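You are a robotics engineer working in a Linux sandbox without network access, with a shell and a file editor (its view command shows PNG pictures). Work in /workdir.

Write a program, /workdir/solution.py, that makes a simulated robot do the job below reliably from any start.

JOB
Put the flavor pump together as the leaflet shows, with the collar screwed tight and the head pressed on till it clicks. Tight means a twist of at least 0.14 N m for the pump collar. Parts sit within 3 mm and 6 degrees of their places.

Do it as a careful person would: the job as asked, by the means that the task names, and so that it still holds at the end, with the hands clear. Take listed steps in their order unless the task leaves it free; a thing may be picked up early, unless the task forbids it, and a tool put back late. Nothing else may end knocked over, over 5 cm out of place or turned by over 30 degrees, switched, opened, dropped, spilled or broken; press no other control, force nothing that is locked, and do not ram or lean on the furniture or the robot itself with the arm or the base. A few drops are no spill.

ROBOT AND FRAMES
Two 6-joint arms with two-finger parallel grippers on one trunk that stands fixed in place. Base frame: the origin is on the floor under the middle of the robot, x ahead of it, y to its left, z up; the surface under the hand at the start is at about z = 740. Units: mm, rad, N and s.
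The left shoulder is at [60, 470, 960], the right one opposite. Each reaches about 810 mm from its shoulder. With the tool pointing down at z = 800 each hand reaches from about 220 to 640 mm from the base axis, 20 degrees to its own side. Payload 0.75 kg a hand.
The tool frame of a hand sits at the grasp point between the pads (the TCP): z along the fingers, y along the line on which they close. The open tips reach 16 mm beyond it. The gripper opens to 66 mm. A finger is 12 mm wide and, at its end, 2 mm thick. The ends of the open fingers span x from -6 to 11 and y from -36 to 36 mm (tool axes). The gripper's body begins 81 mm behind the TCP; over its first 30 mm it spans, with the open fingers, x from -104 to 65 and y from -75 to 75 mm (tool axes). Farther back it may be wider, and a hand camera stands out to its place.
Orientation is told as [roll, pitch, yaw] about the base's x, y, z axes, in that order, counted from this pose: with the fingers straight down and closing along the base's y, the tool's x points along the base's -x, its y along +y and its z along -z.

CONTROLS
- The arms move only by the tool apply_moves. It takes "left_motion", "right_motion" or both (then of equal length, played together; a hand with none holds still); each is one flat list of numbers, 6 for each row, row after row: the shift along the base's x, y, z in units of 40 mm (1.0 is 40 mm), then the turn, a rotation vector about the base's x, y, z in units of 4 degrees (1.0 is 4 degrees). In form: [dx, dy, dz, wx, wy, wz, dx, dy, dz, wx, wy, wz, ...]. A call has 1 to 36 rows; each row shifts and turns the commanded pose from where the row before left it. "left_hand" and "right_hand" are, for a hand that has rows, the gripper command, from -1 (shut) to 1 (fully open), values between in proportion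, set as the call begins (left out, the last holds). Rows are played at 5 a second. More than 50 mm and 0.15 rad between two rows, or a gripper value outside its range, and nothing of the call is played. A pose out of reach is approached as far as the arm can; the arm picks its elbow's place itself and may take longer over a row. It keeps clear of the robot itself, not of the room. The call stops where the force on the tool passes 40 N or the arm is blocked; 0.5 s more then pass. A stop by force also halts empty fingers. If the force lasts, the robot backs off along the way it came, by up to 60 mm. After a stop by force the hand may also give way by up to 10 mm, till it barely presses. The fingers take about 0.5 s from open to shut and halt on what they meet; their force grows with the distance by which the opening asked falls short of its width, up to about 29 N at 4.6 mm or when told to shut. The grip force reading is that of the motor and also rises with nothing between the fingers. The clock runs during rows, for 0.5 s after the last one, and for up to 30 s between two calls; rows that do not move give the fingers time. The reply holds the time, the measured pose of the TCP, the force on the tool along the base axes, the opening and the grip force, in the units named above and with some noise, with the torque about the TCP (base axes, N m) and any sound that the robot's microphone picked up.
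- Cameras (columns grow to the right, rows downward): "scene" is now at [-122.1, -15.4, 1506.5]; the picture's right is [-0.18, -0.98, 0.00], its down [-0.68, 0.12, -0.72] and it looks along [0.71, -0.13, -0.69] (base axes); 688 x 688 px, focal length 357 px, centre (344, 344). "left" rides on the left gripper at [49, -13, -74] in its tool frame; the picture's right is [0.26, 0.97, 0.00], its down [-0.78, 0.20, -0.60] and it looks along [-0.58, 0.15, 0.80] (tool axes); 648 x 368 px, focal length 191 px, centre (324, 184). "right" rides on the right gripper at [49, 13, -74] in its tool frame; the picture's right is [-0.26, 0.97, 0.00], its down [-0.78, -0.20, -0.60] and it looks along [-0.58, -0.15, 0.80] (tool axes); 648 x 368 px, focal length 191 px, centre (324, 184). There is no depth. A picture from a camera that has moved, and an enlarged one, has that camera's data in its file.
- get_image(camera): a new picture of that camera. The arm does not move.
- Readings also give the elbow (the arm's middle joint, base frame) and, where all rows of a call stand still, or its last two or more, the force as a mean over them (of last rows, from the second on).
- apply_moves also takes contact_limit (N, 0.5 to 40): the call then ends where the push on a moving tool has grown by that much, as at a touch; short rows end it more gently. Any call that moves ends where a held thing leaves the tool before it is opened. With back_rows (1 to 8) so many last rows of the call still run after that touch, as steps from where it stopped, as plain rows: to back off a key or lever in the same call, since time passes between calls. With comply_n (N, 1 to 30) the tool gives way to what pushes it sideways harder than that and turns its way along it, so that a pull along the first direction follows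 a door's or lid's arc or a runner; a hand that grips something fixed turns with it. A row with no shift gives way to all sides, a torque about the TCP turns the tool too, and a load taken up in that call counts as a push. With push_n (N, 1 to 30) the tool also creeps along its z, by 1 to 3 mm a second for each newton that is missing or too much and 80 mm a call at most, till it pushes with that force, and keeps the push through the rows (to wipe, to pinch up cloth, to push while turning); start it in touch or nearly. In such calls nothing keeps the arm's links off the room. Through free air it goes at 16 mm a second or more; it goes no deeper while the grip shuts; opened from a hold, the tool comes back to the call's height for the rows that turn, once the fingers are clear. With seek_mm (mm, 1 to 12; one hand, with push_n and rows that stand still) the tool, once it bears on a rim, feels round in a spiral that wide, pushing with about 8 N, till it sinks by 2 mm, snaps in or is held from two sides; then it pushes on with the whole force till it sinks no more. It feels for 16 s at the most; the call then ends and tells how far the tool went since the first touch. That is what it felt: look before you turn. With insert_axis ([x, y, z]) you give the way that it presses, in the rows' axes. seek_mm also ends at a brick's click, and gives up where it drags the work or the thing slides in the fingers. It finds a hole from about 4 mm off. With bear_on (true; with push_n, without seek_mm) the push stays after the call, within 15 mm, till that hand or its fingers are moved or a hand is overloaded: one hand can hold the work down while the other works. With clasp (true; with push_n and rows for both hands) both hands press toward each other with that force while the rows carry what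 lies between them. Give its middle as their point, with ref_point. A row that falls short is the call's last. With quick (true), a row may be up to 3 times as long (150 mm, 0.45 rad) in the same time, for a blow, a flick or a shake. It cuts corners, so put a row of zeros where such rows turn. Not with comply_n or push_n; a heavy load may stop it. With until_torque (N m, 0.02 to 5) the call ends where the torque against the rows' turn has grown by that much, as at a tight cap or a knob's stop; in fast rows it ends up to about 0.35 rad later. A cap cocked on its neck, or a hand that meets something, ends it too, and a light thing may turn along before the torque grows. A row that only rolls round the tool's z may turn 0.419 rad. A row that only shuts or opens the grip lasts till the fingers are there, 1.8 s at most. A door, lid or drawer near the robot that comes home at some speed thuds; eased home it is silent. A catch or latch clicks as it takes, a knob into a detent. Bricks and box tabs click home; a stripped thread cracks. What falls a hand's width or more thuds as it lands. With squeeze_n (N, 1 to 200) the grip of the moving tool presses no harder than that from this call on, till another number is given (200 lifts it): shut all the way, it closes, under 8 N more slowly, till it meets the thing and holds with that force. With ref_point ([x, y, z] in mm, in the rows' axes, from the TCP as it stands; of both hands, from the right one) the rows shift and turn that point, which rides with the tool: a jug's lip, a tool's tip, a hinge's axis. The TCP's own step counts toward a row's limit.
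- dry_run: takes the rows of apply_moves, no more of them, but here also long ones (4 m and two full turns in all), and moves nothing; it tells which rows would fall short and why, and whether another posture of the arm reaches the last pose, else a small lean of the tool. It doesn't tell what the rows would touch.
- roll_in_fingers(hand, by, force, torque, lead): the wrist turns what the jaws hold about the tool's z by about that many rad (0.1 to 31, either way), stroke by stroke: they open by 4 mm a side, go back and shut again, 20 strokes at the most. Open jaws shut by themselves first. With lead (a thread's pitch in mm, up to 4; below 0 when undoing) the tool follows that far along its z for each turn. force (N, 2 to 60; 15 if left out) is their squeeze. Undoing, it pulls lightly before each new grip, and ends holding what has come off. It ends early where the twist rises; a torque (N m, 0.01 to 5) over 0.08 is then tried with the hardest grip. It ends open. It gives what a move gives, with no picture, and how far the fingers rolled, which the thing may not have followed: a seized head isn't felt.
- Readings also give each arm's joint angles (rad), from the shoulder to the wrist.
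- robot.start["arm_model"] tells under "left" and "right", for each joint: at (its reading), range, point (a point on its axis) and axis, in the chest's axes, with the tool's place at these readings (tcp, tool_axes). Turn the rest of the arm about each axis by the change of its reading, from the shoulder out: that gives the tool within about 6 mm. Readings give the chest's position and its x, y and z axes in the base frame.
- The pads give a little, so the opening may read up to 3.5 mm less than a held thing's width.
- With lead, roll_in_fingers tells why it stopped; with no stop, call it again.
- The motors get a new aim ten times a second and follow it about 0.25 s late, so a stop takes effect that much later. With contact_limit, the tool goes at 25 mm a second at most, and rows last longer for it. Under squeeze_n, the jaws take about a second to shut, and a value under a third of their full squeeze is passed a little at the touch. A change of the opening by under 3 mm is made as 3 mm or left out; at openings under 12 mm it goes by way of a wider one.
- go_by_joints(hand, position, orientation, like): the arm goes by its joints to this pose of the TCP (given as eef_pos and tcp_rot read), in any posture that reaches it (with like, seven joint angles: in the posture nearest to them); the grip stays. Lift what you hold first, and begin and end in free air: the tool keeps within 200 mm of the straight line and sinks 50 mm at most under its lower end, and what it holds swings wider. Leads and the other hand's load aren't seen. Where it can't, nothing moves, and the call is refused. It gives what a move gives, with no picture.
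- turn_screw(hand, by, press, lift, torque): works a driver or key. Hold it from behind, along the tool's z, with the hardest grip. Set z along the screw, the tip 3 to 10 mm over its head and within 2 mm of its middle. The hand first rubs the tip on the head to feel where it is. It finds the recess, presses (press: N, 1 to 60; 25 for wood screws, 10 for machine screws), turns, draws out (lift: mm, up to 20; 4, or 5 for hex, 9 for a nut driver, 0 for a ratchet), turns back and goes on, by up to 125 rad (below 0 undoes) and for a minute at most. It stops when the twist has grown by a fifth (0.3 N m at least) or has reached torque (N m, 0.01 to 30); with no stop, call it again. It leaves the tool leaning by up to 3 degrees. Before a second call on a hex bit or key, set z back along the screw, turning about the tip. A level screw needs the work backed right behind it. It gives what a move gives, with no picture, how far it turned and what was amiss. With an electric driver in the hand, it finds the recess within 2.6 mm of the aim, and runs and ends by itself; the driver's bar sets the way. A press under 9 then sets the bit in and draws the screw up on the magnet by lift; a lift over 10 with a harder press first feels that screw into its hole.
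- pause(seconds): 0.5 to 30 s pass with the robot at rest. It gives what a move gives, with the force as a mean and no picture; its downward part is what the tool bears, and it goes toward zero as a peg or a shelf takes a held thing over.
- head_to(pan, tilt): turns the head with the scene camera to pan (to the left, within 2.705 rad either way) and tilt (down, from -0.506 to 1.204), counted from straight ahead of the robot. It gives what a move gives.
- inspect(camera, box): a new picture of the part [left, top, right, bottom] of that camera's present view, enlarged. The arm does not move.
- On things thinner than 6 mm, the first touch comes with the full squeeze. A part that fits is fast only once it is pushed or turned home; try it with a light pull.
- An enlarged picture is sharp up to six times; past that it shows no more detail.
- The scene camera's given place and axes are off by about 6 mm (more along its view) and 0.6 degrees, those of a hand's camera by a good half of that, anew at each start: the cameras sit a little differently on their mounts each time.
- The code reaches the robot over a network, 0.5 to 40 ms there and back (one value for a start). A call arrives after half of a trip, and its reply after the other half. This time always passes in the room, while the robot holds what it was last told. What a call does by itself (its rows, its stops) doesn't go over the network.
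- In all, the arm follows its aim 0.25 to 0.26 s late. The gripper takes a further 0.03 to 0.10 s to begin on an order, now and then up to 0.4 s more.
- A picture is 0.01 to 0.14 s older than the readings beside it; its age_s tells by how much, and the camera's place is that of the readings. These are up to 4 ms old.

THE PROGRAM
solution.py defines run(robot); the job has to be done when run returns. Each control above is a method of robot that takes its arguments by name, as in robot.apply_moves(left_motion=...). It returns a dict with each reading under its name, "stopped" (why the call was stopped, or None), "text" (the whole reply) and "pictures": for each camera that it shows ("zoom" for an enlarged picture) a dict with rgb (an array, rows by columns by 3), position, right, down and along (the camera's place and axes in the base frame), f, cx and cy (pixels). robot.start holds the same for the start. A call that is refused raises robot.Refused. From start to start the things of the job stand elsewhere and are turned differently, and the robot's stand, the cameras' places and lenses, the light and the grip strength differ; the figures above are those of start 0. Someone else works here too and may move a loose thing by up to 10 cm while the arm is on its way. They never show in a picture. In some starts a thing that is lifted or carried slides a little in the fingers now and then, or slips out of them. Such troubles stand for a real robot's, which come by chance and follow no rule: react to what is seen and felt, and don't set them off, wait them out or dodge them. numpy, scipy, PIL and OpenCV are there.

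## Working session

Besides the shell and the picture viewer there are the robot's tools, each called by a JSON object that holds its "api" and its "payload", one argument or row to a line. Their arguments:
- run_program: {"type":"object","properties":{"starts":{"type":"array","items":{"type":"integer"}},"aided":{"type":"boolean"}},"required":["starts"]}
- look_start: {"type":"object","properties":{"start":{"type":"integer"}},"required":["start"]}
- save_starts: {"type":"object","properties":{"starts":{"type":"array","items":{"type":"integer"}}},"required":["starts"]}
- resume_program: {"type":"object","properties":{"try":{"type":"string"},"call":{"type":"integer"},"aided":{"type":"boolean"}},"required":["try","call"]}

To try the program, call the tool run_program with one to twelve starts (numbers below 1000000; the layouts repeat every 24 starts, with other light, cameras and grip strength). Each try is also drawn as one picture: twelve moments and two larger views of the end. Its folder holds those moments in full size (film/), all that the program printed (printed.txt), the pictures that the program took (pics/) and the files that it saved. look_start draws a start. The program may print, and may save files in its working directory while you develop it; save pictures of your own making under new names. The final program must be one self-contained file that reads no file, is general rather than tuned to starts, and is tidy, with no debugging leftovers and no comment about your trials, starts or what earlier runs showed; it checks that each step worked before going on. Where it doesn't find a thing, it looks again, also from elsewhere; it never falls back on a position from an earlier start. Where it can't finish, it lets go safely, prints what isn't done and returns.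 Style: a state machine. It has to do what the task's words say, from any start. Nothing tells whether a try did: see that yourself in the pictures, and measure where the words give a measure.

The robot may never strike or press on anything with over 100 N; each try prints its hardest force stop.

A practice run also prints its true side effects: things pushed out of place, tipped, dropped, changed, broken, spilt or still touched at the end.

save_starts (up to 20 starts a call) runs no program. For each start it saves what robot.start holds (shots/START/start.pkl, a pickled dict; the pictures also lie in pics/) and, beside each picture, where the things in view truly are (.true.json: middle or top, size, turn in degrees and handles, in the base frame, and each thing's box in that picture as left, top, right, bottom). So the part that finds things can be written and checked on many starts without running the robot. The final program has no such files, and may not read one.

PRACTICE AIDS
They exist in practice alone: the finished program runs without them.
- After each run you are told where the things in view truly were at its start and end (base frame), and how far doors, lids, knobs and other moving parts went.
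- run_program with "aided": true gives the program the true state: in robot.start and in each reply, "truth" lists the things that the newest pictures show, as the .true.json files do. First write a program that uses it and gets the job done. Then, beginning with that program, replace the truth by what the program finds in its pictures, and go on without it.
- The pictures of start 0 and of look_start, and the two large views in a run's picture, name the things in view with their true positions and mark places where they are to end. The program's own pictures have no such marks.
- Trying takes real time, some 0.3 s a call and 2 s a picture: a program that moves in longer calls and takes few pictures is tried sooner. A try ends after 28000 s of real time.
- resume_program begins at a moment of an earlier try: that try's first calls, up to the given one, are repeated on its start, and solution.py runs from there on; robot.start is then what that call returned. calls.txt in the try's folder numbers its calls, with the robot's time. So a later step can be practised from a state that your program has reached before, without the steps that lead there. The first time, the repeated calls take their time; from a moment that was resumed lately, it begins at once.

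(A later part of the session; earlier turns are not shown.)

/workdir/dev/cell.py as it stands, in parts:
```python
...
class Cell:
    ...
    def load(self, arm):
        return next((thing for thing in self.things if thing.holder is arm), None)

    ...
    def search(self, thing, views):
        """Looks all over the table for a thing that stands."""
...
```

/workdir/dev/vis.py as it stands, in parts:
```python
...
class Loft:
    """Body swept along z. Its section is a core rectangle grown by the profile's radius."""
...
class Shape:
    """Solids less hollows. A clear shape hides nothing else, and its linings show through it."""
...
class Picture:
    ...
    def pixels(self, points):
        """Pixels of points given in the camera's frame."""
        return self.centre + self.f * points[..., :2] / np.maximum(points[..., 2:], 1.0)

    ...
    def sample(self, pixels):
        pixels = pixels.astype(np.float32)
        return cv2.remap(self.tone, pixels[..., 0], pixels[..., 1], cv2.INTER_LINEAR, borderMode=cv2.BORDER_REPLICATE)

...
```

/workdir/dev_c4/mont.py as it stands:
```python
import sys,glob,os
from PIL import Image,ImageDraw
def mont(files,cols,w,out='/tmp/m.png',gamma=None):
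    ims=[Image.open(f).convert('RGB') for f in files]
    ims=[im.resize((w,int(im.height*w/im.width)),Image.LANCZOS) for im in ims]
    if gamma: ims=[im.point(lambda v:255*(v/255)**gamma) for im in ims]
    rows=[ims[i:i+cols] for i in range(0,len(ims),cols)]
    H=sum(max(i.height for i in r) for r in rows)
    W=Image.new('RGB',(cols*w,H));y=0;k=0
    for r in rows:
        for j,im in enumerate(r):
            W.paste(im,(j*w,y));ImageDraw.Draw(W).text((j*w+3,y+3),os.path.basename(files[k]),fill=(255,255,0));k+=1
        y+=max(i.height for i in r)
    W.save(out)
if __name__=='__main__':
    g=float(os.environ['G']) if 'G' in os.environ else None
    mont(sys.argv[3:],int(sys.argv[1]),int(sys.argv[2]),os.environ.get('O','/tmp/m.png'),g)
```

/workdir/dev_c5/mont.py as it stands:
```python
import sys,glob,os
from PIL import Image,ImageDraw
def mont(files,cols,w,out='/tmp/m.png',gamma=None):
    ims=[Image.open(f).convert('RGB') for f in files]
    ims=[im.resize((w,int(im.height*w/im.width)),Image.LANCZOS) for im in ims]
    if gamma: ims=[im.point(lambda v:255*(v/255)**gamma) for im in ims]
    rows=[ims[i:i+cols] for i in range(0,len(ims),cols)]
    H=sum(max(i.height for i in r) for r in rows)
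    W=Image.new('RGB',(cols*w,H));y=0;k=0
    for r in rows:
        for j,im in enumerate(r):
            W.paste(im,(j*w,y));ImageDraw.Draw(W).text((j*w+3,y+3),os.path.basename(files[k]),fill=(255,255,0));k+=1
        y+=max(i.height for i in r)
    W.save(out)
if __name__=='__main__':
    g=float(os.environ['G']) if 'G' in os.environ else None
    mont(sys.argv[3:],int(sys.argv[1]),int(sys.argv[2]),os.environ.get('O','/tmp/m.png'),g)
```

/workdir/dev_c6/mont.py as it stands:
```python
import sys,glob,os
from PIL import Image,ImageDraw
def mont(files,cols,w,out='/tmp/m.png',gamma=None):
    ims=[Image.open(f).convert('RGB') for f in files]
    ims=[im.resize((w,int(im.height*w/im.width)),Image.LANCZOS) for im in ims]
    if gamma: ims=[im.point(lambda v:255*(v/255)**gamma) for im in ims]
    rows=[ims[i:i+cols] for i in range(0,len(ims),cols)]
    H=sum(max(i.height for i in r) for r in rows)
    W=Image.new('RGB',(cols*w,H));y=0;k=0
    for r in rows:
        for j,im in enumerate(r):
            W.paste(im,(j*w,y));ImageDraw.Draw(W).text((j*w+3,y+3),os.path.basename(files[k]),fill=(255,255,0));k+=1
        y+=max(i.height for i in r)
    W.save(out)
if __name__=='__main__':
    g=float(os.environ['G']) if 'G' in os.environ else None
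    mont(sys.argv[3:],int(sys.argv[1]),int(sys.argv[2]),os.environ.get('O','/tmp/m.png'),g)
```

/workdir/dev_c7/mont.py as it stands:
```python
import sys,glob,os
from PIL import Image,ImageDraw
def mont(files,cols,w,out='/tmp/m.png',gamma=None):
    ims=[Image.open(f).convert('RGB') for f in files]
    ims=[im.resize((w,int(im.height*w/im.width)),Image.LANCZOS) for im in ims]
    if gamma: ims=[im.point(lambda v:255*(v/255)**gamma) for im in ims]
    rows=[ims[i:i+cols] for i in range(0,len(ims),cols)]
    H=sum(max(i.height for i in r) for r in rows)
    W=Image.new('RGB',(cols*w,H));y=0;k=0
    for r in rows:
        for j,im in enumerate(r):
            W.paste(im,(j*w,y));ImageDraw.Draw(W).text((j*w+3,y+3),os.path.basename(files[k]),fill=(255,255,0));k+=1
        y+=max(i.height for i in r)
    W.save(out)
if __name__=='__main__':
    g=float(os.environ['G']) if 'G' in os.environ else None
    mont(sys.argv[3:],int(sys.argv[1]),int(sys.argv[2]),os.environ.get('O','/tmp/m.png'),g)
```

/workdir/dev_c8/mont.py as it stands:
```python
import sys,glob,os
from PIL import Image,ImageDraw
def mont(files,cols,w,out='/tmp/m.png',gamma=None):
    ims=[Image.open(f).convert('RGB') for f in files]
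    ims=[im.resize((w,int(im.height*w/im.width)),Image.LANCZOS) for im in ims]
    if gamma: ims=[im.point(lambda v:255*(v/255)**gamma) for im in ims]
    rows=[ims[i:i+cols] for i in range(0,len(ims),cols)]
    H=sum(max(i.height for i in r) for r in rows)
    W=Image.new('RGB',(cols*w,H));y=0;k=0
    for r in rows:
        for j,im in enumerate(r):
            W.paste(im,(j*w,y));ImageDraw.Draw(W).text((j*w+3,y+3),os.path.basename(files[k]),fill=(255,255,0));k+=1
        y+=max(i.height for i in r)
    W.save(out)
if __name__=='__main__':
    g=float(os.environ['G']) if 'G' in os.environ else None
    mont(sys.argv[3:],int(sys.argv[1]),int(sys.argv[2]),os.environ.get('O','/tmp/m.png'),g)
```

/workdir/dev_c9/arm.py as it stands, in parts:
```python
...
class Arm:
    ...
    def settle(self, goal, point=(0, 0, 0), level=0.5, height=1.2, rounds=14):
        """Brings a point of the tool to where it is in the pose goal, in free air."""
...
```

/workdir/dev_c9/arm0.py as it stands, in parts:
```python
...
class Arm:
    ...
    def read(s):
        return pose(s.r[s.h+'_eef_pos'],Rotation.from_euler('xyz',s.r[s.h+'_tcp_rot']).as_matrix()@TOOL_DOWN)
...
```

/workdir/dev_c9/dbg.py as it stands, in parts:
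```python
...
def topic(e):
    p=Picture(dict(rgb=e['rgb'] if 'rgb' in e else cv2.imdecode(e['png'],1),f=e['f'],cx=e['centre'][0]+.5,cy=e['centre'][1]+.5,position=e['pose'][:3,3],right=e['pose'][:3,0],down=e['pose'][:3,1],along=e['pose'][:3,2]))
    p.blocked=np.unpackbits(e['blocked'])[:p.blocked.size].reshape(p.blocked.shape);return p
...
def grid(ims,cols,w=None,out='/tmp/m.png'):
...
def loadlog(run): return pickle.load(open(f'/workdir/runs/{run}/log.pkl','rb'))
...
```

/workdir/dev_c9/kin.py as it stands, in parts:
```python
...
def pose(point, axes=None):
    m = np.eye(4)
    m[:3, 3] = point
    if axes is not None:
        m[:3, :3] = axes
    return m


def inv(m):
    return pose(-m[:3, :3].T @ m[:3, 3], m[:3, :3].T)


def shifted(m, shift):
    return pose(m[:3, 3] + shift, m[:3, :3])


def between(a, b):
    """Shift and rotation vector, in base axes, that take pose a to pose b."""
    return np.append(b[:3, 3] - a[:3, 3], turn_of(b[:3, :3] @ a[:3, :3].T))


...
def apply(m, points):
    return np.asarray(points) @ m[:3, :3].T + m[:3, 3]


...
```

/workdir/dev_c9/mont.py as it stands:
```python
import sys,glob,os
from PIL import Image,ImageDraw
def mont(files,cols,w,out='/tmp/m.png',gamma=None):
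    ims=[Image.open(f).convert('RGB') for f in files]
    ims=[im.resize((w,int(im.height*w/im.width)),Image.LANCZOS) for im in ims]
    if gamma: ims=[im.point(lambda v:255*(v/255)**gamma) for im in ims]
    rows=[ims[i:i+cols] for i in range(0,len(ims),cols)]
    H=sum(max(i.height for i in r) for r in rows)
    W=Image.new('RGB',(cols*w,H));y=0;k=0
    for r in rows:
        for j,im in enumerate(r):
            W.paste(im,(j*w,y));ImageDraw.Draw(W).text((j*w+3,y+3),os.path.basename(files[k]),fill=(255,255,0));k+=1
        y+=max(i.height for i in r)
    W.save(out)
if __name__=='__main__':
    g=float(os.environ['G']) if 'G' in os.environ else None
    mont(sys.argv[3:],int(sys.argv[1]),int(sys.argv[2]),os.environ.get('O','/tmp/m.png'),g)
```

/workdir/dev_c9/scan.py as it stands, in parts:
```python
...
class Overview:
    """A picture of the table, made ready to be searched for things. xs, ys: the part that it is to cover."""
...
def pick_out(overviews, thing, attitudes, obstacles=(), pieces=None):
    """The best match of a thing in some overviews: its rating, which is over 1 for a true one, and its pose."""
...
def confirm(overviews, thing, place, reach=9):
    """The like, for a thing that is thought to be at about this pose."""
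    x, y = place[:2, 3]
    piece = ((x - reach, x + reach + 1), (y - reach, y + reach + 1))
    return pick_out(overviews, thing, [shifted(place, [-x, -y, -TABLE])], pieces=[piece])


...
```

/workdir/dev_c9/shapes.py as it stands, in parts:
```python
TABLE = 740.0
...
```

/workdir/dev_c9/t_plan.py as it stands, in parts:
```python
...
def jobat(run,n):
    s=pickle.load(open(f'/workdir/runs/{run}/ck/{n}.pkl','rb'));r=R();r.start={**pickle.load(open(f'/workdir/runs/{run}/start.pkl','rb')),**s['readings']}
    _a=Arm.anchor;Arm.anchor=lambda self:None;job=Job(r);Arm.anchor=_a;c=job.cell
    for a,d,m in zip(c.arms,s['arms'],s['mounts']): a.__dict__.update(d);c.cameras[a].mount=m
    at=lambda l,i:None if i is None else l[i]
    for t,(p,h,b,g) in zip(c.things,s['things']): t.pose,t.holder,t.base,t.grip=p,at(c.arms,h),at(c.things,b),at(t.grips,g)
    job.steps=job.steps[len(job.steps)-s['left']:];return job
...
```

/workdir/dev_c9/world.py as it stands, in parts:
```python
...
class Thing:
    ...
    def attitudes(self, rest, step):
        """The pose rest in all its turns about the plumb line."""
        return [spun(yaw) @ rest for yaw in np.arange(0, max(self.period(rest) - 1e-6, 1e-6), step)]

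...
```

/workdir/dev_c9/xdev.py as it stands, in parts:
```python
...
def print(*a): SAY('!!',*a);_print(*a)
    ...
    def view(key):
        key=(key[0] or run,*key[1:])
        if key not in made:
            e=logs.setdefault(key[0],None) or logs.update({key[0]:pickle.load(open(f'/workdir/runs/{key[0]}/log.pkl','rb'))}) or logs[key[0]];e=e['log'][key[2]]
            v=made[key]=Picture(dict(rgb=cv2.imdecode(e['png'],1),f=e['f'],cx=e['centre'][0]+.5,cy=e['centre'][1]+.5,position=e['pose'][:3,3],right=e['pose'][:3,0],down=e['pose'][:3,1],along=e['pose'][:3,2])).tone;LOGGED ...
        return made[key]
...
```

View /tmp/m.png

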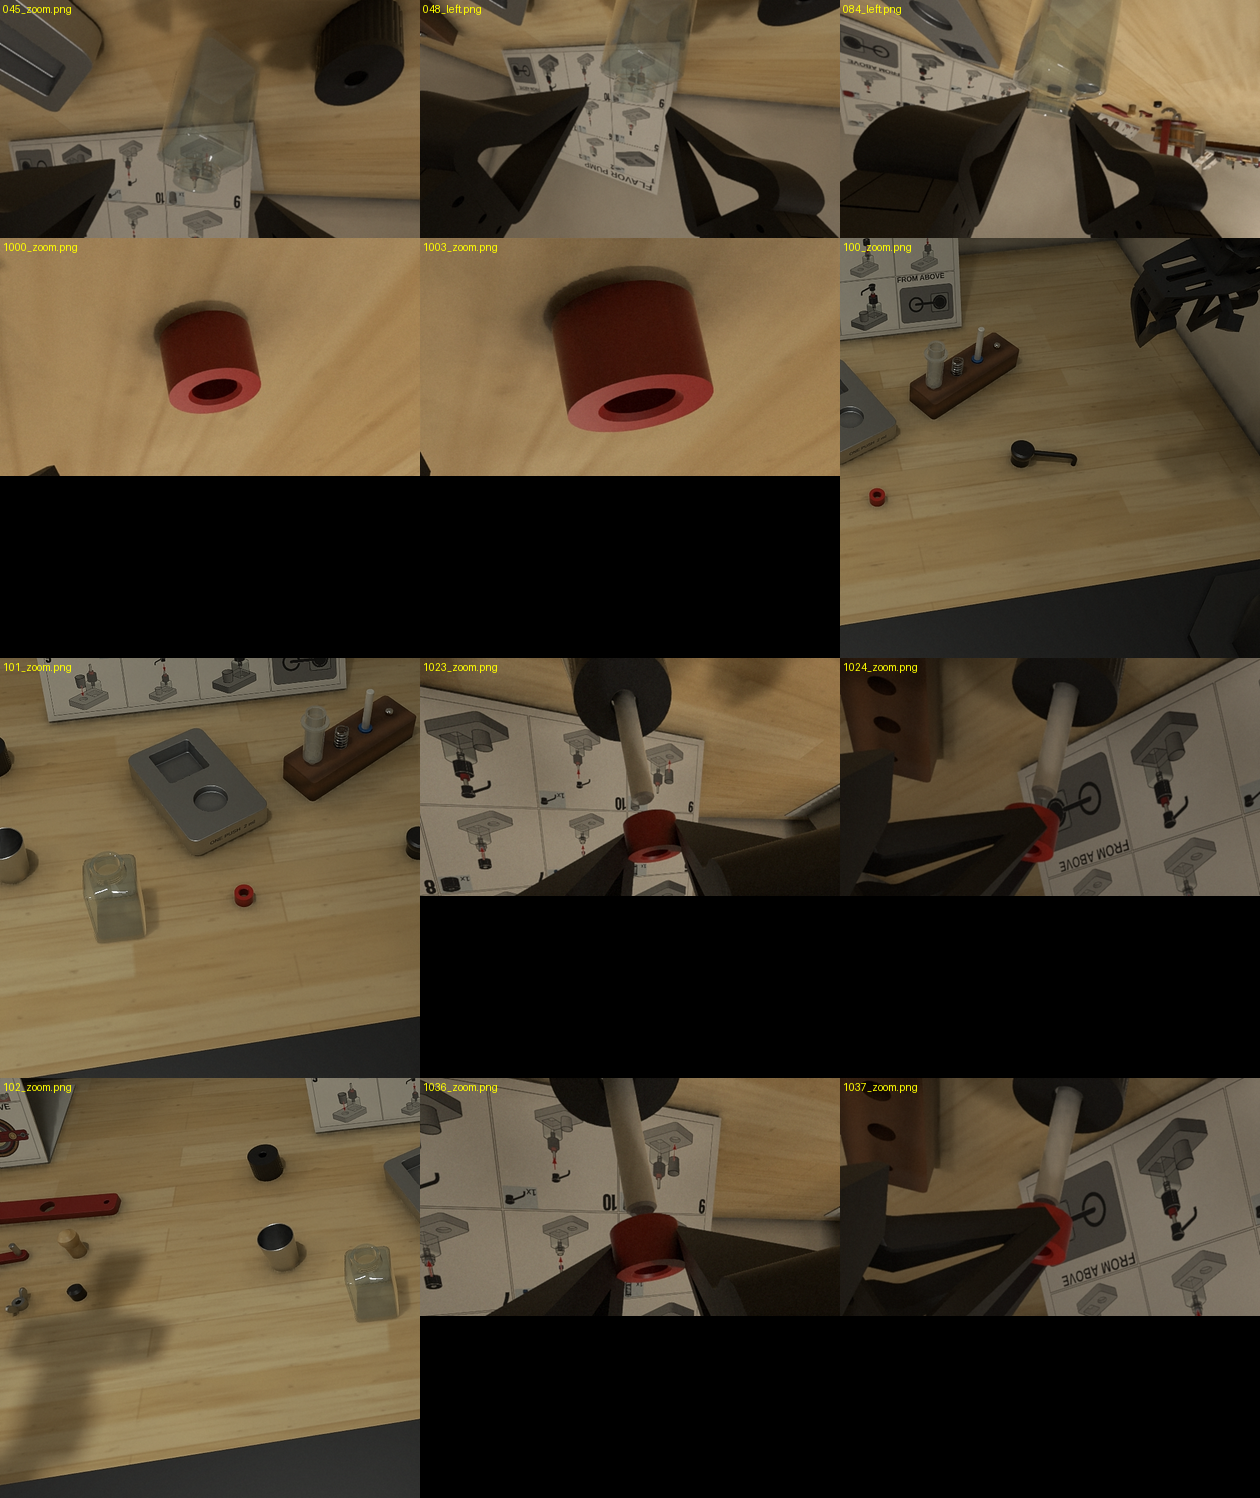

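```bash
cd /workdir/dev; F=$(ls ../runs/044_start251/pics/1[0-9][0-9]_*.png | sed -n 4,15p); echo $F | tr ' ' '\n' | sed 's/.*\///' | tr '\n' ' '; python3 mont.py 4 320 $F
```

```text
107_zoom.png 110_right.png 154_zoom.png 155_zoom.png 156_zoom.png 160_zoom.png 164_zoom.png 167_zoom.png 172_zoom.png 175_zoom.png 179_zoom.png 186_zoom.png 
```

View /tmp/m.png

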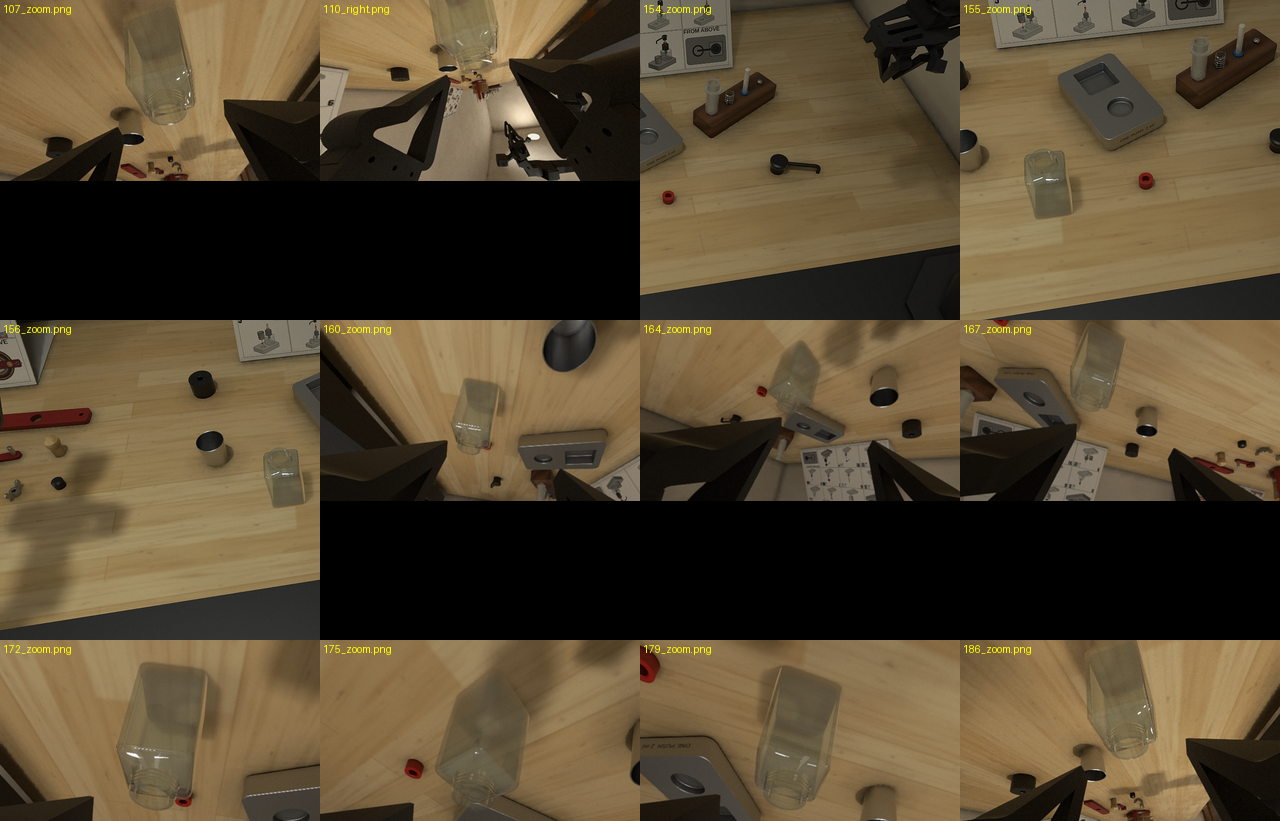

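```bash
cd /workdir/runs; grep -h -B1 "isn't in its place\|isn't where it should" 0{27,28,29,30,32,33,36,39,40,43}*/say.txt 2>/dev/null | grep -v '^--' | paste - - | awk '{$1="";print}' | sed 's/\] \[.*!!/] !!/' | sort | cut -c1-140 | head -60; echo; grep -h -B1 "isn't where it was" 0{27,28,29,30,32,33,36,39,40,43}*/say.txt 2>/dev/null | grep -v '^--' | paste - - | awk '{$1="";print}' | sed 's/\] \[.*//' | sort | tr '\n' ';'
```

```text
 collar [0.14 0.83 0.14 0.82] !! Setback: the collar isn't in its place
 collar [0.16 0.82 0.08 0.84] !! Setback: the collar isn't in its place
 collar [0.17 0.81 0.09 0.85] !! Setback: the collar isn't in its place
 collar [0.18 0.81 0.07 0.84] !! Setback: the collar isn't in its place
 collar [0.19 0.74 0.13 0.74] !! Setback: the collar isn't in its place
 collar [0.23 0.73 0.13 0.74] !! Setback: the collar isn't in its place
 collar [0.24 0.74 0.1 0.74] !! Setback: the collar isn't in its place
 collar [0.24 0.82 0.07 0.85] !! Setback: the collar isn't in its place
 collar [0.25 0.72 0.09 0.74] !! Setback: the collar isn't in its place
 cup [0.14 0.76 0.17 0.74] !! Setback: the cup isn't in its place
 cup [0.21 0.75 0.09 0.79] !! Setback: the cup isn't in its place
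 cup [0.22 0.78 0.07 0.82] !! Setback: the cup isn't in its place
 cup [0.22 0.78 0.08 0.81] !! Setback: the cup isn't in its place
 cup [0.23 0.76 0.05 0.81] !! Setback: the cup isn't in its place
 jar [0.09 0.78 0.12 0.74] !! Setback: the jar isn't in its place
 jar [0.09 0.78 0.14 0.74] !! Setback: the jar isn't in its place
 jar [0.1 0.76 0.1 0.74] !! Setback: the jar isn't in its place
 jar [0.1 0.77 0.12 0.75] !! Setback: the jar isn't in its place
 jar [0.1 0.77 0.12 0.75] !! Setback: the jar isn't in its place
 jar [0.11 0.77 0.07 0.75] !! Setback: the jar isn't in its place
 jar [0.12 0.77 0.13 0.76] !! Setback: the jar isn't in its place
 jar [0.13 0.77 0.14 0.73] !! Setback: the jar isn't in its place
 jar [0.13 0.77 0.14 0.75] !! Setback: the jar isn't in its place
 jar [0.14 0.76 0.15 0.72] !! Setback: the jar isn't in its place
 jar [0.14 0.76 0.16 0.73] !! Setback: the jar isn't in its place
 jar [0.17 0.78 0.12 0.75] !! Setback: the jar isn't in its place
 jar [0.17 0.79 0.11 0.76] !! Setback: the jar isn't in its place
 jar [0.19 0.58 0.19 0.64] !! Setback: the jar isn't in its place
 jar [0.22 0.7 0.09 0.71] !! Setback: the jar isn't in its place
 jar [0.23 0.6 0.22 0.58] !! Setback: the jar isn't where it should be
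 jar [0.27 0.6 0.26 0.61] !! Setback: the jar isn't where it should be

 ball [0.06; ball [0.06; ball [0.06; ball [0.07; ball [0.1; ball [0.1; ball [0.12; ball [0.13; ball [0.8 nan; block [0.3; block [0.31; collar [0.04; collar [0.12; collar [0.14; collar [0.19; collar [0.59 0.49; cup [0.08; cup [0.09; cup [0.14; cup [0.72 0.1 ; head [0.13; head [0.13; head [0.13; head [0.15; head [0.17; jar [0.11; jar [0.13; jar [0.15; jar [0.15; jar [0.16; jar [0.16; jar [0.16; jar [0.17; jar [0.18; jar [0.18; jar [0.2; jar [0.2; jar [0.22; jar [0.22; jar [0.23; jar [0.24; jar [0.24; jar [0.26; jar [0.26; jar [0.64 0.11; ring [0.11; ring [0.82 0.09;
```

```bash
cd /workdir/dev; cat > t_rat.py <<'E'
import glob,sys,pickle,collections,numpy as np
D=collections.defaultdict(list)
for f in sorted(sum([glob.glob(f'/workdir/runs/{r}_start*/log.pkl') for r in sys.argv[1:]],[])):
    for n,k,v in pickle.load(open(f,'rb'))['ratings']: D[n,k].append(v)
for k in sorted(D): print(*k,len(D[k]),np.round(np.sort(D[k])[:7],2),'med %.2f'%np.median(D[k]))
E
python3 t_rat.py 032 045; grep -h "steel" ../runs/0{28,32,40,45}*/say.txt | awk '{print $2}' | sort -n | head -12 | tr '\n' ' '; grep -h "calibrated" ../runs/0{32,40,45}*/say.txt | sed 's/.*calibrated //' | awk '{print $1, $NF}' | sort | tr '\n' ';'; grep -h seated ../runs/0{32,40,45}*/say.txt | tr -d '[]' | awk '{xy=sqrt($2*$2+$3*$3); a=($5<0?-$5:$5); b=($6<0?-$6:$6); c=($7<0?-$7:$7); m=(a>b?a:b); m=(m>c?m:c); if(xy>2.5||$4>1.8||m>2.8) print}'
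```

```text
collar confirm 114 [1.6  1.6  1.62 1.63 1.63 1.63 1.63] med 1.73
collar search 20 [1.29 1.4  1.46 1.58 1.59 1.6  1.6 ] med 1.68
cup confirm 154 [1.3  1.31 1.31 1.31 1.31 1.32 1.32] med 1.41
cup search 20 [1.29 1.29 1.3  1.31 1.33 1.34 1.34] med 1.37
dose ring confirm 134 [1.38 1.38 1.39 1.39 1.4  1.4  1.4 ] med 1.50
dose ring search 20 [1.37 1.38 1.41 1.41 1.41 1.42 1.42] med 1.45
drying block confirm 177 [1.51 1.6  1.61 1.63 1.64 1.65 1.67] med 1.87
drying block search 20 [1.49 1.57 1.6  1.61 1.64 1.65 1.65] med 1.68
head confirm 174 [1.4  1.41 1.41 1.42 1.42 1.42 1.43] med 1.51
head search 20 [1.38 1.4  1.4  1.4  1.43 1.44 1.46] med 1.48
jar confirm 4 [2.02 2.04 2.13 2.14] med 2.08
jar search 20 [1.27 1.36 1.36 1.42 1.44 1.46 1.46] med 1.66
stand confirm 197 [1.3  1.31 1.31 1.32 1.32 1.32 1.32] med 1.64
stand resect 160 [0.67 0.68 0.7  0.71 0.73 0.73 0.74] med 0.81
stand search 20 [1.08 1.34 1.36 1.39 1.56 1.62 1.69] med 1.71
0.46 0.58 0.61 0.61 0.62 0.62 0.65 0.67 0.67 0.67 0.68 0.68 8 1.05;8 1.4;8 1.4;8 1.42;8 1.45;8 1.66;8 1.67;8 1.74;8 1.74;8 1.75;8 1.75;8 1.75;8 1.8;8 1.8;8 1.84;8 1.84;8 1.84;8 1.84;8 1.84;8 1.85;8 1.85;8 1.86;8 1.87;8 1.89;8 1.9;8 1.9;8 1.91;8 1.91;8 1.94;8 1.95;  seated -0.39 -2.53  0.58  2.14  0.28 -0.53
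  seated  0.51 -2.79  0.8  1.07 0.06 0.36
  seated -0.38 -2.77 -0.06  0.99 -0.23 -0.73
  seated  0.19 -2.53  0.1   1.29 -1.12  2.52
  seated  0.24 -1.31  0.03  1.83 -0.92 -3.12
  seated -0.71  0.14  2.07 -0.59  0.01  0.  
  seated  0.11 -2.99  1.26  1.34 -0.31 -0.6 
  seated  0.75 -2.87  0.88  2.64  0.2  -0.48
```

```bash
cd /workdir/runs; grep "calibrated" 0{26,28,29,32,33,36,40,43,45}*/say.txt | sed 's/\/say.txt.*\] / /' | sort -k2 -n | head -8; cd ../dev; cat shapes.py; cat t_scan.py; cat t_plan.py
```

```text
026_start24 [0.04 0.15]
026_start27 [0.04 0.18]
026_start27 [0.04 0.19]
026_start27 [0.04 0.19]
026_start27 [0.04 0.2 ]
026_start27 [0.05 0.17]
026_start27 [0.05 0.2 ]
026_start27 [0.06 0.17]
TABLE = 740.0

STAND = Shape([Loft([(12, 0), (12, 30)], rims=[1], core=(43, 73), sides=False)],
              [Loft([(4, 8), (4, 30)], rims=[1], core=(25.5, 25.5), at=(0, 42.5, 0), sides=False),
               Loft([(21.5, 20), (21.5, 30)], rims=[1], at=(0, -34.7, 0), sides=False)])
BLOCK = Shape([Loft([(6, 0), (6, 34)], rims=[0, 1], core=(89, 24))])
JAR = Shape([Loft([(6, 0), (6, 81), (5, 84)], rims=[0, 2], core=(22, 22)), Loft([(17.3, 84), (17.3, 105)], rims=[1])],
            [Loft([(14.2, 80), (14.2, 105)], rims=[1], sides=False)], True,
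            [Loft([(2.1, 8), (2.1, 76)], core=(22, 22)), Loft([(14.2, 86), (14.2, 105)], rims=[1]),
             Loft([(17.3, 104), (17.3, 105)], rims=[1], sides=False)])
BARREL = Shape([Loft([(4, 0), (4, 29), (12.5, 37.3), (12.5, 110)], rims=[2, 3]),
                Loft([(17.5, 94), (17.5, 97)], rims=[0, 1])],
               [Loft([(9.3, 40), (9.3, 109), (10.4, 110)], rims=[1], sides=False)])
BALL = Shape([Sphere(6.0)])
SPRING = Shape([Loft([(8.8, 0), (8.8, 37.6)], rims=[0, 1])], clear=True)
PLUNGER = Shape([Loft([(9, 0), (9, 13)], rims=[0, 1]), Loft([(5, 13), (5, 73), (4, 74)], rims=[2])])
COLLAR = Shape([Loft([(22.4, 0), (22.4, 34)], rims=[0, 1])],
               [Loft([(5.55, 0), (5.55, 33), (6.6, 34)], rims=[1, 2], sides=False),
                Loft([(18.3, 0), (18.3, 31)], rims=[0], sides=False)])
RING = Shape([Loft([(11, 0), (11, 14)], rims=[0, 1])],
             [Loft([(5.4, 0), (5.4, 13), (6.45, 14)], rims=[1, 2], sides=False)])
CUP = Shape([Loft([(19.5, 0), (23.5, 51.3)], rims=[0, 1])], [Loft([(18.5, 1), (22.4, 51.3)], rims=[1], sides=False)])
HEAD = Shape([Loft([(13.7, 0), (13.7, 14), (14.6, 14.1), (17, 25.8), (14, 28)], rims=[0, 3, 4]),
              Loft([(3.55, 17), (3.55, 66)], at=(0, 0, 20.5), axes=about(0, np.pi / 2 + 0.03)),
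              Loft([(3.55, 0), (3.55, 9)], rims=[0], at=(0, -77, 0))])

# Colours against the table's, as mean and spread of log brightness, red less green and green less blue.
GREY = ((-0.2, -0.12, -0.23), (0.25, 0.04, 0.05))
BROWN = ((-0.8, 0.13, -0.03), (0.25, 0.07, 0.08))
CLEAR = ((-0.2, -0.07, -0.09), (0.2, 0.035, 0.045))
WHITE = ((-0.08, -0.09, -0.17), (0.25, 0.05, 0.06))
STEEL = ((-0.33, -0.07, -0.17), (0.45, 0.08, 0.14))
BLACK = ((-1.0, -0.11, -0.24), (0.25, 0.06, 0.09))
RED = ((-0.66, 0.73, -0.14), (0.3, 0.2, 0.1))
exec(open('dbg.py').read());exec(open('scan.py').read())
import time
class T: pass
D=dict(stand=(STAND,(-.2,-.12,-.23),(.25,.04,.05),360),block=(BLOCK,(-.8,.13,-.03),(.25,.07,.08),180),collar=(COLLAR,(-1,-.1,-.23),(.25,.06,.09),0),head=(HEAD,(-.96,-.13,-.25),(.25,.06,.09),360),
 ring=(RING,(-.66,.73,-.14),(.3,.2,.1),0),jar=(JAR,(-.2,-.07,-.09),(.2,.035,.045),90),cup=(CUP,(-.33,-.07,-.17),(.45,.08,.14),0))
for k in (3,29,7,33,11,12):
    L=loadlog('024_start%d'%k)['log'];P=[e for e in L if e['tag']=='truth'][0]['poses']
    areas=[topic(e) for e in L if e['tag']=='area']
    t0=time.time()
    ov=[Overview(p,(230,720),ys) for p,ys in zip(areas,((-470,-40),(-70,380)))]
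    out=[];obs=[];th={}
    for n,(s,tint,sp,sym) in D.items():
        t=T();t.shape,t.tint=s,(tint,sp);th[n]=t
        t.att=[pose([0,0,0],about(2,np.radians(a))) for a in (np.arange(0,sym,7.5) if sym else [0])]
        sc,ps,o=max([r+(o,) for o in ov for r in o.search(t,t.att,obs)],key=lambda r:r[0])
        t.pose,sh=o.settle(t,ps);obs.append((s,t.pose));ps=t.pose
        t.txt='%s %.2f,%.2f,%.2f(%.0f,%.0f)'%(n,sc,sh,max(o.rate(t,ps) for o in ov),np.linalg.norm(ps[:2,3]-P[n][:2,3]),np.degrees(wrap(np.arctan2(ps[1,0],ps[0,0])-np.arctan2(P[n][1,0],P[n][0,0]),np.radians(sym or 1))))
    dt=time.time()-t0
    for n,t in th.items():
        sc,ps,o=max([r+(o,) for o in ov for r in o.search(t,t.att,obs+[(Shape([Loft([(45,0),(45,30)])]),t.pose)])],key=lambda r:r[0])
        out.append(t.txt+'/%.2f,%.2f'%(sc,o.settle(t,ps)[1]))
    print(k,' | '.join(out),'%.0fs'%dt)
exec(open('/workdir/dev/t_cal.py').read())
def jobat(run,n):
    s=pickle.load(open(f'/workdir/runs/{run}/ck/{n}.pkl','rb'));r=R();r.start={**pickle.load(open(f'/workdir/runs/{run}/start.pkl','rb')),**s['readings']}
    _a=Arm.anchor;Arm.anchor=lambda self:None;job=Job(r);Arm.anchor=_a;c=job.cell
    for a,d,m in zip(c.arms,s['arms'],s['mounts']): a.__dict__.update(d);c.cameras[a].mount=m
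    at=lambda l,i:None if i is None else l[i]
    for t,(p,h,b,g) in zip(c.things,s['things']): t.pose,t.holder,t.base,t.grip=p,at(c.arms,h),at(c.things,b),at(t.grips,g)
    job.steps=job.steps[len(job.steps)-s['left']:];return job
def pics_of(run,ns,c,L=None):
    L=L or loadlog(run);out=[]
    for n in ns:
        e=next(e for e in L['log'] if e.get('n')==n and 'frames' in e);p=topic(e)
        p.tools={a:[x for x in L['plays'] if x['n']<e['call'] and x['side']==a.side][-1]['tool'] for a in c.arms}
        p.arm=min(c.arms,key=lambda a:np.linalg.norm((p.tools[a]@c.cameras[a].mount-p.pose)[:3,3]));out.append(p)
    return out
```

```bash
cd /workdir/runs; for f in 0{28,29,32,33,36,40,43,45}*/say.txt; do grep -m1 "calibrated" $f | awk -v f=$f '{print $NF, f}'; done | sort -n | head -8; cd ../dev; cat t_cal.py; cat dbg.py | head -40
```

```text
1.05 045_start268/say.txt
1.26 043_start228/say.txt
1.27 028_start77/say.txt
1.4 032_start130/say.txt
1.4 040_start203/say.txt
1.42 045_start267/say.txt
1.43 036_start177/say.txt
1.45 045_start271/say.txt
exec(open('/workdir/dev/dbg.py').read())
def filepic(f):
    j=json.load(open(f[:-4]+'.json'));j=j.get('camera',j)
    return Picture(dict(j,rgb=np.array(Image.open(f).convert('RGB'))))
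class R:
    class Refused(Exception): pass
def cellof(run):
    r=R();r.start=pickle.load(open(f'/workdir/runs/{run}/start.pkl','rb'));_a=Arm.anchor;Arm.anchor=lambda s:None;c=Cell(r);Arm.anchor=_a;return c
def calpics(run,k=0):
    L=loadlog(run);calls=[l.split() for l in open(f'/workdir/runs/{run}/calls.txt')];gi=[int(c[0]) for c in calls if c[3]=='get_image'][8*k:8*k+8]
    fs=[f for f in sorted(glob.glob(f'/workdir/runs/{run}/pics/*.png')) if re.search('_(left|right)',f) and '000_' not in f][8*k:8*k+8];out=[]
    for n,f in zip(gi,fs):
        p=filepic(f);pl=[x for x in L['plays'] if x['n']<n][-1];p.joints=pl['q'];p.side=pl['side'];assert p.side in f;out.append(p)
    return out
import traceback
import sys,os,pickle,glob,json,time,re
exec(open('/workdir/dev/head.py').read())
from PIL import Image
np.set_printoptions(precision=2,suppress=True,linewidth=170)
for _m in('kin','vis','arm','shapes','eyes','scan','world','cell','job'): exec(compile(open(f'/workdir/dev/{_m}.py').read(),f'/workdir/dev/{_m}.py','exec'))
TRACE=[];RATINGS=[];STROKES=[]
def SAY(*a): print(*[round(float(v),2) if isinstance(v,(float,np.floating)) else v for v in a])
def SHOW(*a): pass
ENTER=PEER=DEV=SHOW
NAMES={'stand':'pump stand','drying block':'drying block','jar':'square pump jar','barrel':'pump barrel','ball':'valve ball','spring':'return spring','plunger':'pump plunger','collar':'pump collar','dose ring':'dose ring','cup':'dosing cup','head':'pump head'}
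def save(im,p='/tmp/m.png'): Image.fromarray(im).save(p)
def topic(e):
    p=Picture(dict(rgb=e['rgb'] if 'rgb' in e else cv2.imdecode(e['png'],1),f=e['f'],cx=e['centre'][0]+.5,cy=e['centre'][1]+.5,position=e['pose'][:3,3],right=e['pose'][:3,0],down=e['pose'][:3,1],along=e['pose'][:3,2]))
    p.blocked=np.unpackbits(e['blocked'])[:p.blocked.size].reshape(p.blocked.shape);return p
def draw(pic,items=(),scale=1,gamma=0.7,text=None,stretch=False,mask=True,flip=False):
    im=pic.rgb/255.
    if stretch:
        lo,hi=np.percentile(im,[stretch,99.7]);im=np.clip((im-lo)/(hi-lo),0,1)
    im=(255*im**gamma).astype(np.uint8)
    if mask: im[pic.blocked>0]=im[pic.blocked>0]*0.7+np.array([0,0,60])
    im=cv2.resize(im,None,fx=scale,fy=scale,interpolation=cv2.INTER_CUBIC)
    for it in items:
        shape,frame=it[:2];col=it[2] if len(it)>2 else (0,255,0)
        _,px,_=pic.outline(shape,frame)
        for u in (px+0.5)*scale-0.5: cv2.circle(im,tuple(int(round(v*8)) for v in u),5,col,-1,cv2.LINE_AA,3)
    if flip: im=im[::-1,::-1].copy()
    if text: cv2.putText(im,text,(4,16),cv2.FONT_HERSHEY_SIMPLEX,0.5,(255,255,0),1,cv2.LINE_AA)
    return im
def grid(ims,cols,w=None,out='/tmp/m.png'):
    w=w or ims[0].shape[1]
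    ims=[cv2.resize(i,(w,int(i.shape[0]*w/i.shape[1])),interpolation=cv2.INTER_AREA) for i in ims]
    rows=[ims[i:i+cols] for i in range(0,len(ims),cols)]
    W=np.zeros((sum(max(i.shape[0] for i in r) for r in rows),cols*w,3),np.uint8);y=0
    for r in rows:
        for j,i in enumerate(r): W[y:y+i.shape[0],j*w:(j+1)*w]=i
        y+=max(i.shape[0] for i in r)
    save(W,out)
def loadlog(run): return pickle.load(open(f'/workdir/runs/{run}/log.pkl','rb'))
from scipy.spatial import cKDTree
```

```bash
cd /workdir/dev; cat > t_tint.py <<'E'
exec(open('/workdir/dev/t_plan.py').read())
SAY=lambda *a:None
ims=[]
for run in sys.argv[1:]:
    cks=sorted(int(os.path.basename(f)[:-4]) for f in glob.glob(f'/workdir/runs/{run}/ck/*.pkl'))
    job=jobat(run,cks[2]);c=job.cell;L=loadlog(run)
    es=[e for e in L['log'] if e['tag']=='overview'][6:9];views=[Overview(topic(e),*e['args']) for e in es]
    t=c.stand;v=views[1];p=v.picture
    tones=p.sample(p.pixels(apply(v.view@t.pose,t.shape.inside))[None])[0]-v.table
    x,y=t.pose[:2,3];sc,pl=next(v.search(t,[shifted(t.pose,[-x,-y,-TABLE])],pieces=[((x-9,x+10),(y-9,y+10))]))
    att=t.attitudes(np.eye(4),np.radians(5))
    fake=pick_out(views,t,att,[(Shape([Loft([(60,0),(60,30)])]),t.pose)])[0]
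    print(run,'tone',np.median(tones,0),'score %.2f share %.2f rating %.2f fake %.2f'%(sc,v.settle(t,pl)[1],confirm(views,t,t.pose)[0],fake));ims.append(p.rgb)
grid(ims,3,450)
E
python3 t_tint.py 045_start268 043_start228 045_start267 045_start271 045_start273 045_start251
```

```text
045_start268 tone [-0.26 -0.12 -0.22] score 0.71 share 0.85 rating 1.95 fake 0.83
043_start228 tone [-0.29 -0.12 -0.24] score 0.66 share 0.83 rating 1.85 fake 0.81
045_start267 tone [-0.32 -0.11 -0.23] score 0.64 share 0.85 rating 1.85 fake 0.85
045_start271 tone [-0.25 -0.11 -0.22] score 0.75 share 0.87 rating 2.01 fake 0.80
045_start273 tone [-0.29 -0.11 -0.22] score 0.68 share 0.86 rating 1.92 fake 0.78
045_start251 tone [-0.32 -0.12 -0.22] score 0.68 share 0.88 rating 1.94 fake 0.75
```

View /tmp/m.png

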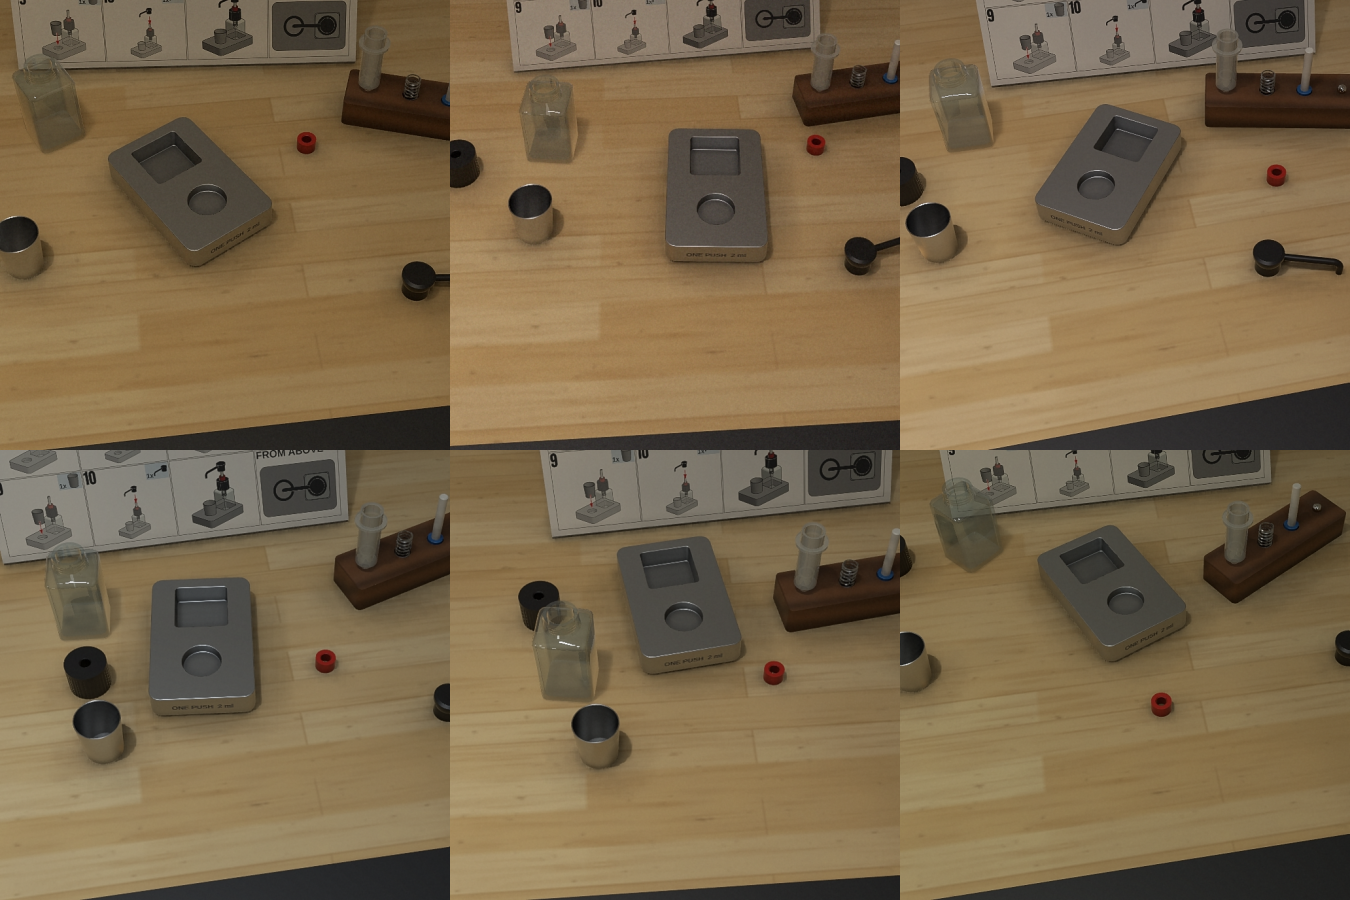

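```bash
cd /workdir/dev; cat eyes.py | sed -n 1,117p; cat > t_tint2.py <<'E'
exec(open('/workdir/dev/t_plan.py').read())
SAY=lambda *a:None
for run in sys.argv[1:]:
    cks=sorted(int(os.path.basename(f)[:-4]) for f in glob.glob(f'/workdir/runs/{run}/ck/*.pkl'))
    s0,s1=(pickle.load(open(f'/workdir/runs/{run}/ck/{k}.pkl','rb')) for k in cks[:2])
    job=jobat(run,cks[0]);c=job.cell;L=loadlog(run)
    es=[e for e in L['log'] if e['tag']=='overview'][0:3];views=[Overview(topic(e),*e['args']) for e in es]
    t=c.stand;v=views[1]
    sc,pl=next(v.search(t,t.attitudes(np.eye(4),np.radians(5))))
    d=inv(s0['scene'])@s1['scene']
    print(run,'score %.2f share %.2f'%(sc,v.settle(t,pl)[1]),'cam',d[:3,3],np.degrees(between(np.eye(4),d)[3:]),[ '%.2f/%.2f'%(lambda r:(r[0],v.settle(t,r[1])[1]))(next(v.search(t,t.attitudes(pose([0,0,z]),np.radians(5))))) for z in (-24,-12,12,24)])
E
python3 t_tint2.py 045_start268 043_start228 028_start77 045_start267 045_start271 045_start273
```

```text
def rigid(axes):
    u, _, vt = np.linalg.svd(axes)
    return u @ vt


RIGHT_MOUNT = pose([48.6, 13, -74], rigid(np.array([[-0.257, 0.9664, 0], [-0.7747, -0.206, -0.5977],
                                                    [-0.5777, -0.1536, 0.8017]]).T))
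MOUNTS = {"right": RIGHT_MOUNT, "left": np.diag([1, -1, 1, 1]) @ RIGHT_MOUNT @ np.diag([-1, 1, 1, 1])}


class Camera:
    """Takes pictures and gives them the calibrated pose that its place() tells."""

    def __init__(self, link, name):
        self.link, self.name = link, name
        self.whole = Picture(link.robot.start["pictures"][name])

    def shoot(self, points=None, margin=1.15):
        """A new picture, enlarged round the given points of the room if there are any."""
        size = self.whole.size
        if points is not None:
            pixels = self.whole.pixels(apply(inv(self.place()), points))
            half = np.clip((np.ptp(pixels, axis=0) / size).max() * margin, 1 / 6, 1) * size / 2
            middle = np.clip((pixels.min(0) + pixels.max(0)) / 2, half, size - half)
            box = np.clip(np.round([middle - half, middle + half]), 0, size)
        if points is None or half[0] > 0.45 * size[0]:
            picture = Picture(self.link("get_image", camera=self.name)["pictures"][self.name])
        else:
            picture = Picture(self.link("inspect", camera=self.name, box=box.ravel().tolist())["pictures"]["zoom"])
        picture.pose = self.place()
        return picture


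class SceneCamera(Camera):
    def __init__(self, link):
        super().__init__(link, "scene")
        self.pose = self.whole.pose

    def place(self):
        return self.pose


class HandCamera(Camera):
    def __init__(self, link, arm):
        super().__init__(link, arm.side)
        self.arm, self.mount = arm, MOUNTS[arm.side]

    def place(self):
        return self.arm.tool() @ self.mount

    def takes_in(self, tool, point):
        """Whether a point of the room lies well within the view from the pose tool."""
        pixel = self.whole.pixels(apply(inv(tool @ self.mount), point))
        return (np.abs(pixel / self.whole.size - 0.5) < 0.4).all()

    def shoot(self, points=None, margin=1.15, mask=True):
        picture = super().shoot(points, margin)
        picture.joints = self.arm.joints()
        if mask:
            Fingers(self.arm.reading("finger_gap")).block(picture, inv(self.mount))
        return picture

    def find_mount(self, pictures):
        """Finds how the camera sits on the hand from the open fingers."""
        fingers, nominal = Fingers(self.arm.reading("finger_gap")), MOUNTS[self.name]
        spread = [2.3, 2.3, 4.5, 0.005, 0.005, 0.005]

        def sightings(x):
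            return [(picture, fingers, inv(nominal @ nudge(x))) for picture in pictures]

        results = [fit(sightings, spread, np.pad(start, (0, 3)), (4, 2, 1.2, 0.8))
                   for start in product((-4, 0, 4), (-4, 0, 4), (-10, -3, 3, 10))]
        x, _, shares = max(results, key=lambda result: result[2].mean())
        if not shares.mean() > 0.55:
            raise Setback(f"the {self.name} fingers don't show in their camera")
        self.mount = nominal @ nudge(x)
        for picture in pictures:
            fingers.block(picture, inv(self.mount))


def resect(picture, tool, mount, stand):
    """True tool pose from one picture of the stand, its covariance, and how well the outline fits."""
    def frame(x):
        return inv(tool @ nudge(x) @ mount) @ stand

    guesses = [np.array([0, 0, 0, *turns]) for turns in product((-0.05, 0, 0.05), (-0.06, 0, 0.06), (-0.05, 0, 0.05))]
    spread, results = [15] * 3 + [0.08] * 3, []
    for _, index, shift in sweep(picture, [picture.outline(STAND, frame(x))[1:] for x in guesses], 25)[:3]:
        start = guesses[index].copy()
        start[:3] = -mount[:3, :3] @ np.append(shift, 0) * apply(frame(start), [0, 0, 30])[2] / picture.f
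        results.append(fit(lambda x: [(picture, STAND, frame(x))], spread, start, (4, 3, 2, 1.2, 0.8, 0.8)))
        if results[-1][2][0] > 0.7:
            break
    x, info, shares = max(results, key=lambda r: r[2][0])
    return tool @ nudge(x), np.linalg.inv(info), shares[0]


def find_offsets(arms, views, stand):
    """Joint offsets of both arms and the stand's pose, from tool poses seen relative to the stand."""
    spread = np.array([0.025, 0.015, 0.015, 0.06, 0.06, 0.06] * 2 + [15, 15, 0.03])

    def misses(z):
        x = z * spread
        found = [z]
        for arm, joints, seen, covariance in views:
            k = 6 * arms.index(arm)
            tool = arm.kin.forward(joints + x[k:k + 6]) @ TOOL_SHIFT
            error = inv(stand @ pose([x[12], x[13], 0], about(2, x[14])) @ seen) @ tool
            noise = covariance + np.diag([0.8 ** 2] * 3 + [0.004 ** 2] * 3)
            found.append(np.linalg.solve(np.linalg.cholesky(noise), between(np.eye(4), error)))
        return np.concatenate(found)

    result = least_squares(misses, np.zeros(15), loss="soft_l1", f_scale=2.0)
    x = result.x * spread
    for k, arm in enumerate(arms):
        arm.offsets = x[6 * k:6 * k + 6]
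    return stand @ pose([x[12], x[13], 0], about(2, x[14])), np.abs(result.fun[15:]).reshape(-1, 6).max(1)
045_start268 score 0.57 share 0.33 cam [-15.51  -8.18 -16.1 ] [0.23 0.48 0.49] ['0.71/0.84', '0.67/0.60', '0.47/0.45', '0.43/0.44']
043_start228 score 0.57 share 0.43 cam [  5.63  -6.15 -15.77] [0.   0.34 0.17] ['0.63/0.68', '0.60/0.82', '0.49/0.48', '0.43/0.45']
028_start77 score 0.59 share 0.42 cam [-10.12 -15.52  -1.08] [0.29 0.66 0.67] ['0.68/0.77', '0.67/0.77', '0.52/0.29', '0.45/0.45']
045_start267 score 0.59 share 0.53 cam [  1.33  -3.78 -13.84] [-0.08 -0.05  0.3 ] ['0.62/0.70', '0.58/0.85', '0.50/0.33', '0.42/0.39']
045_start271 score 0.61 share 0.48 cam [ -0.22 -13.34  -3.01] [ 0.15 -0.37 -0.62] ['0.67/0.58', '0.65/0.86', '0.54/0.40', '0.50/0.47']
045_start273 score 0.59 share 0.84 cam [-0.33 -3.44  0.41] [-0.13 -0.21 -0.44] ['0.54/0.39', '0.57/0.61', '0.54/0.55', '0.49/0.48']
```

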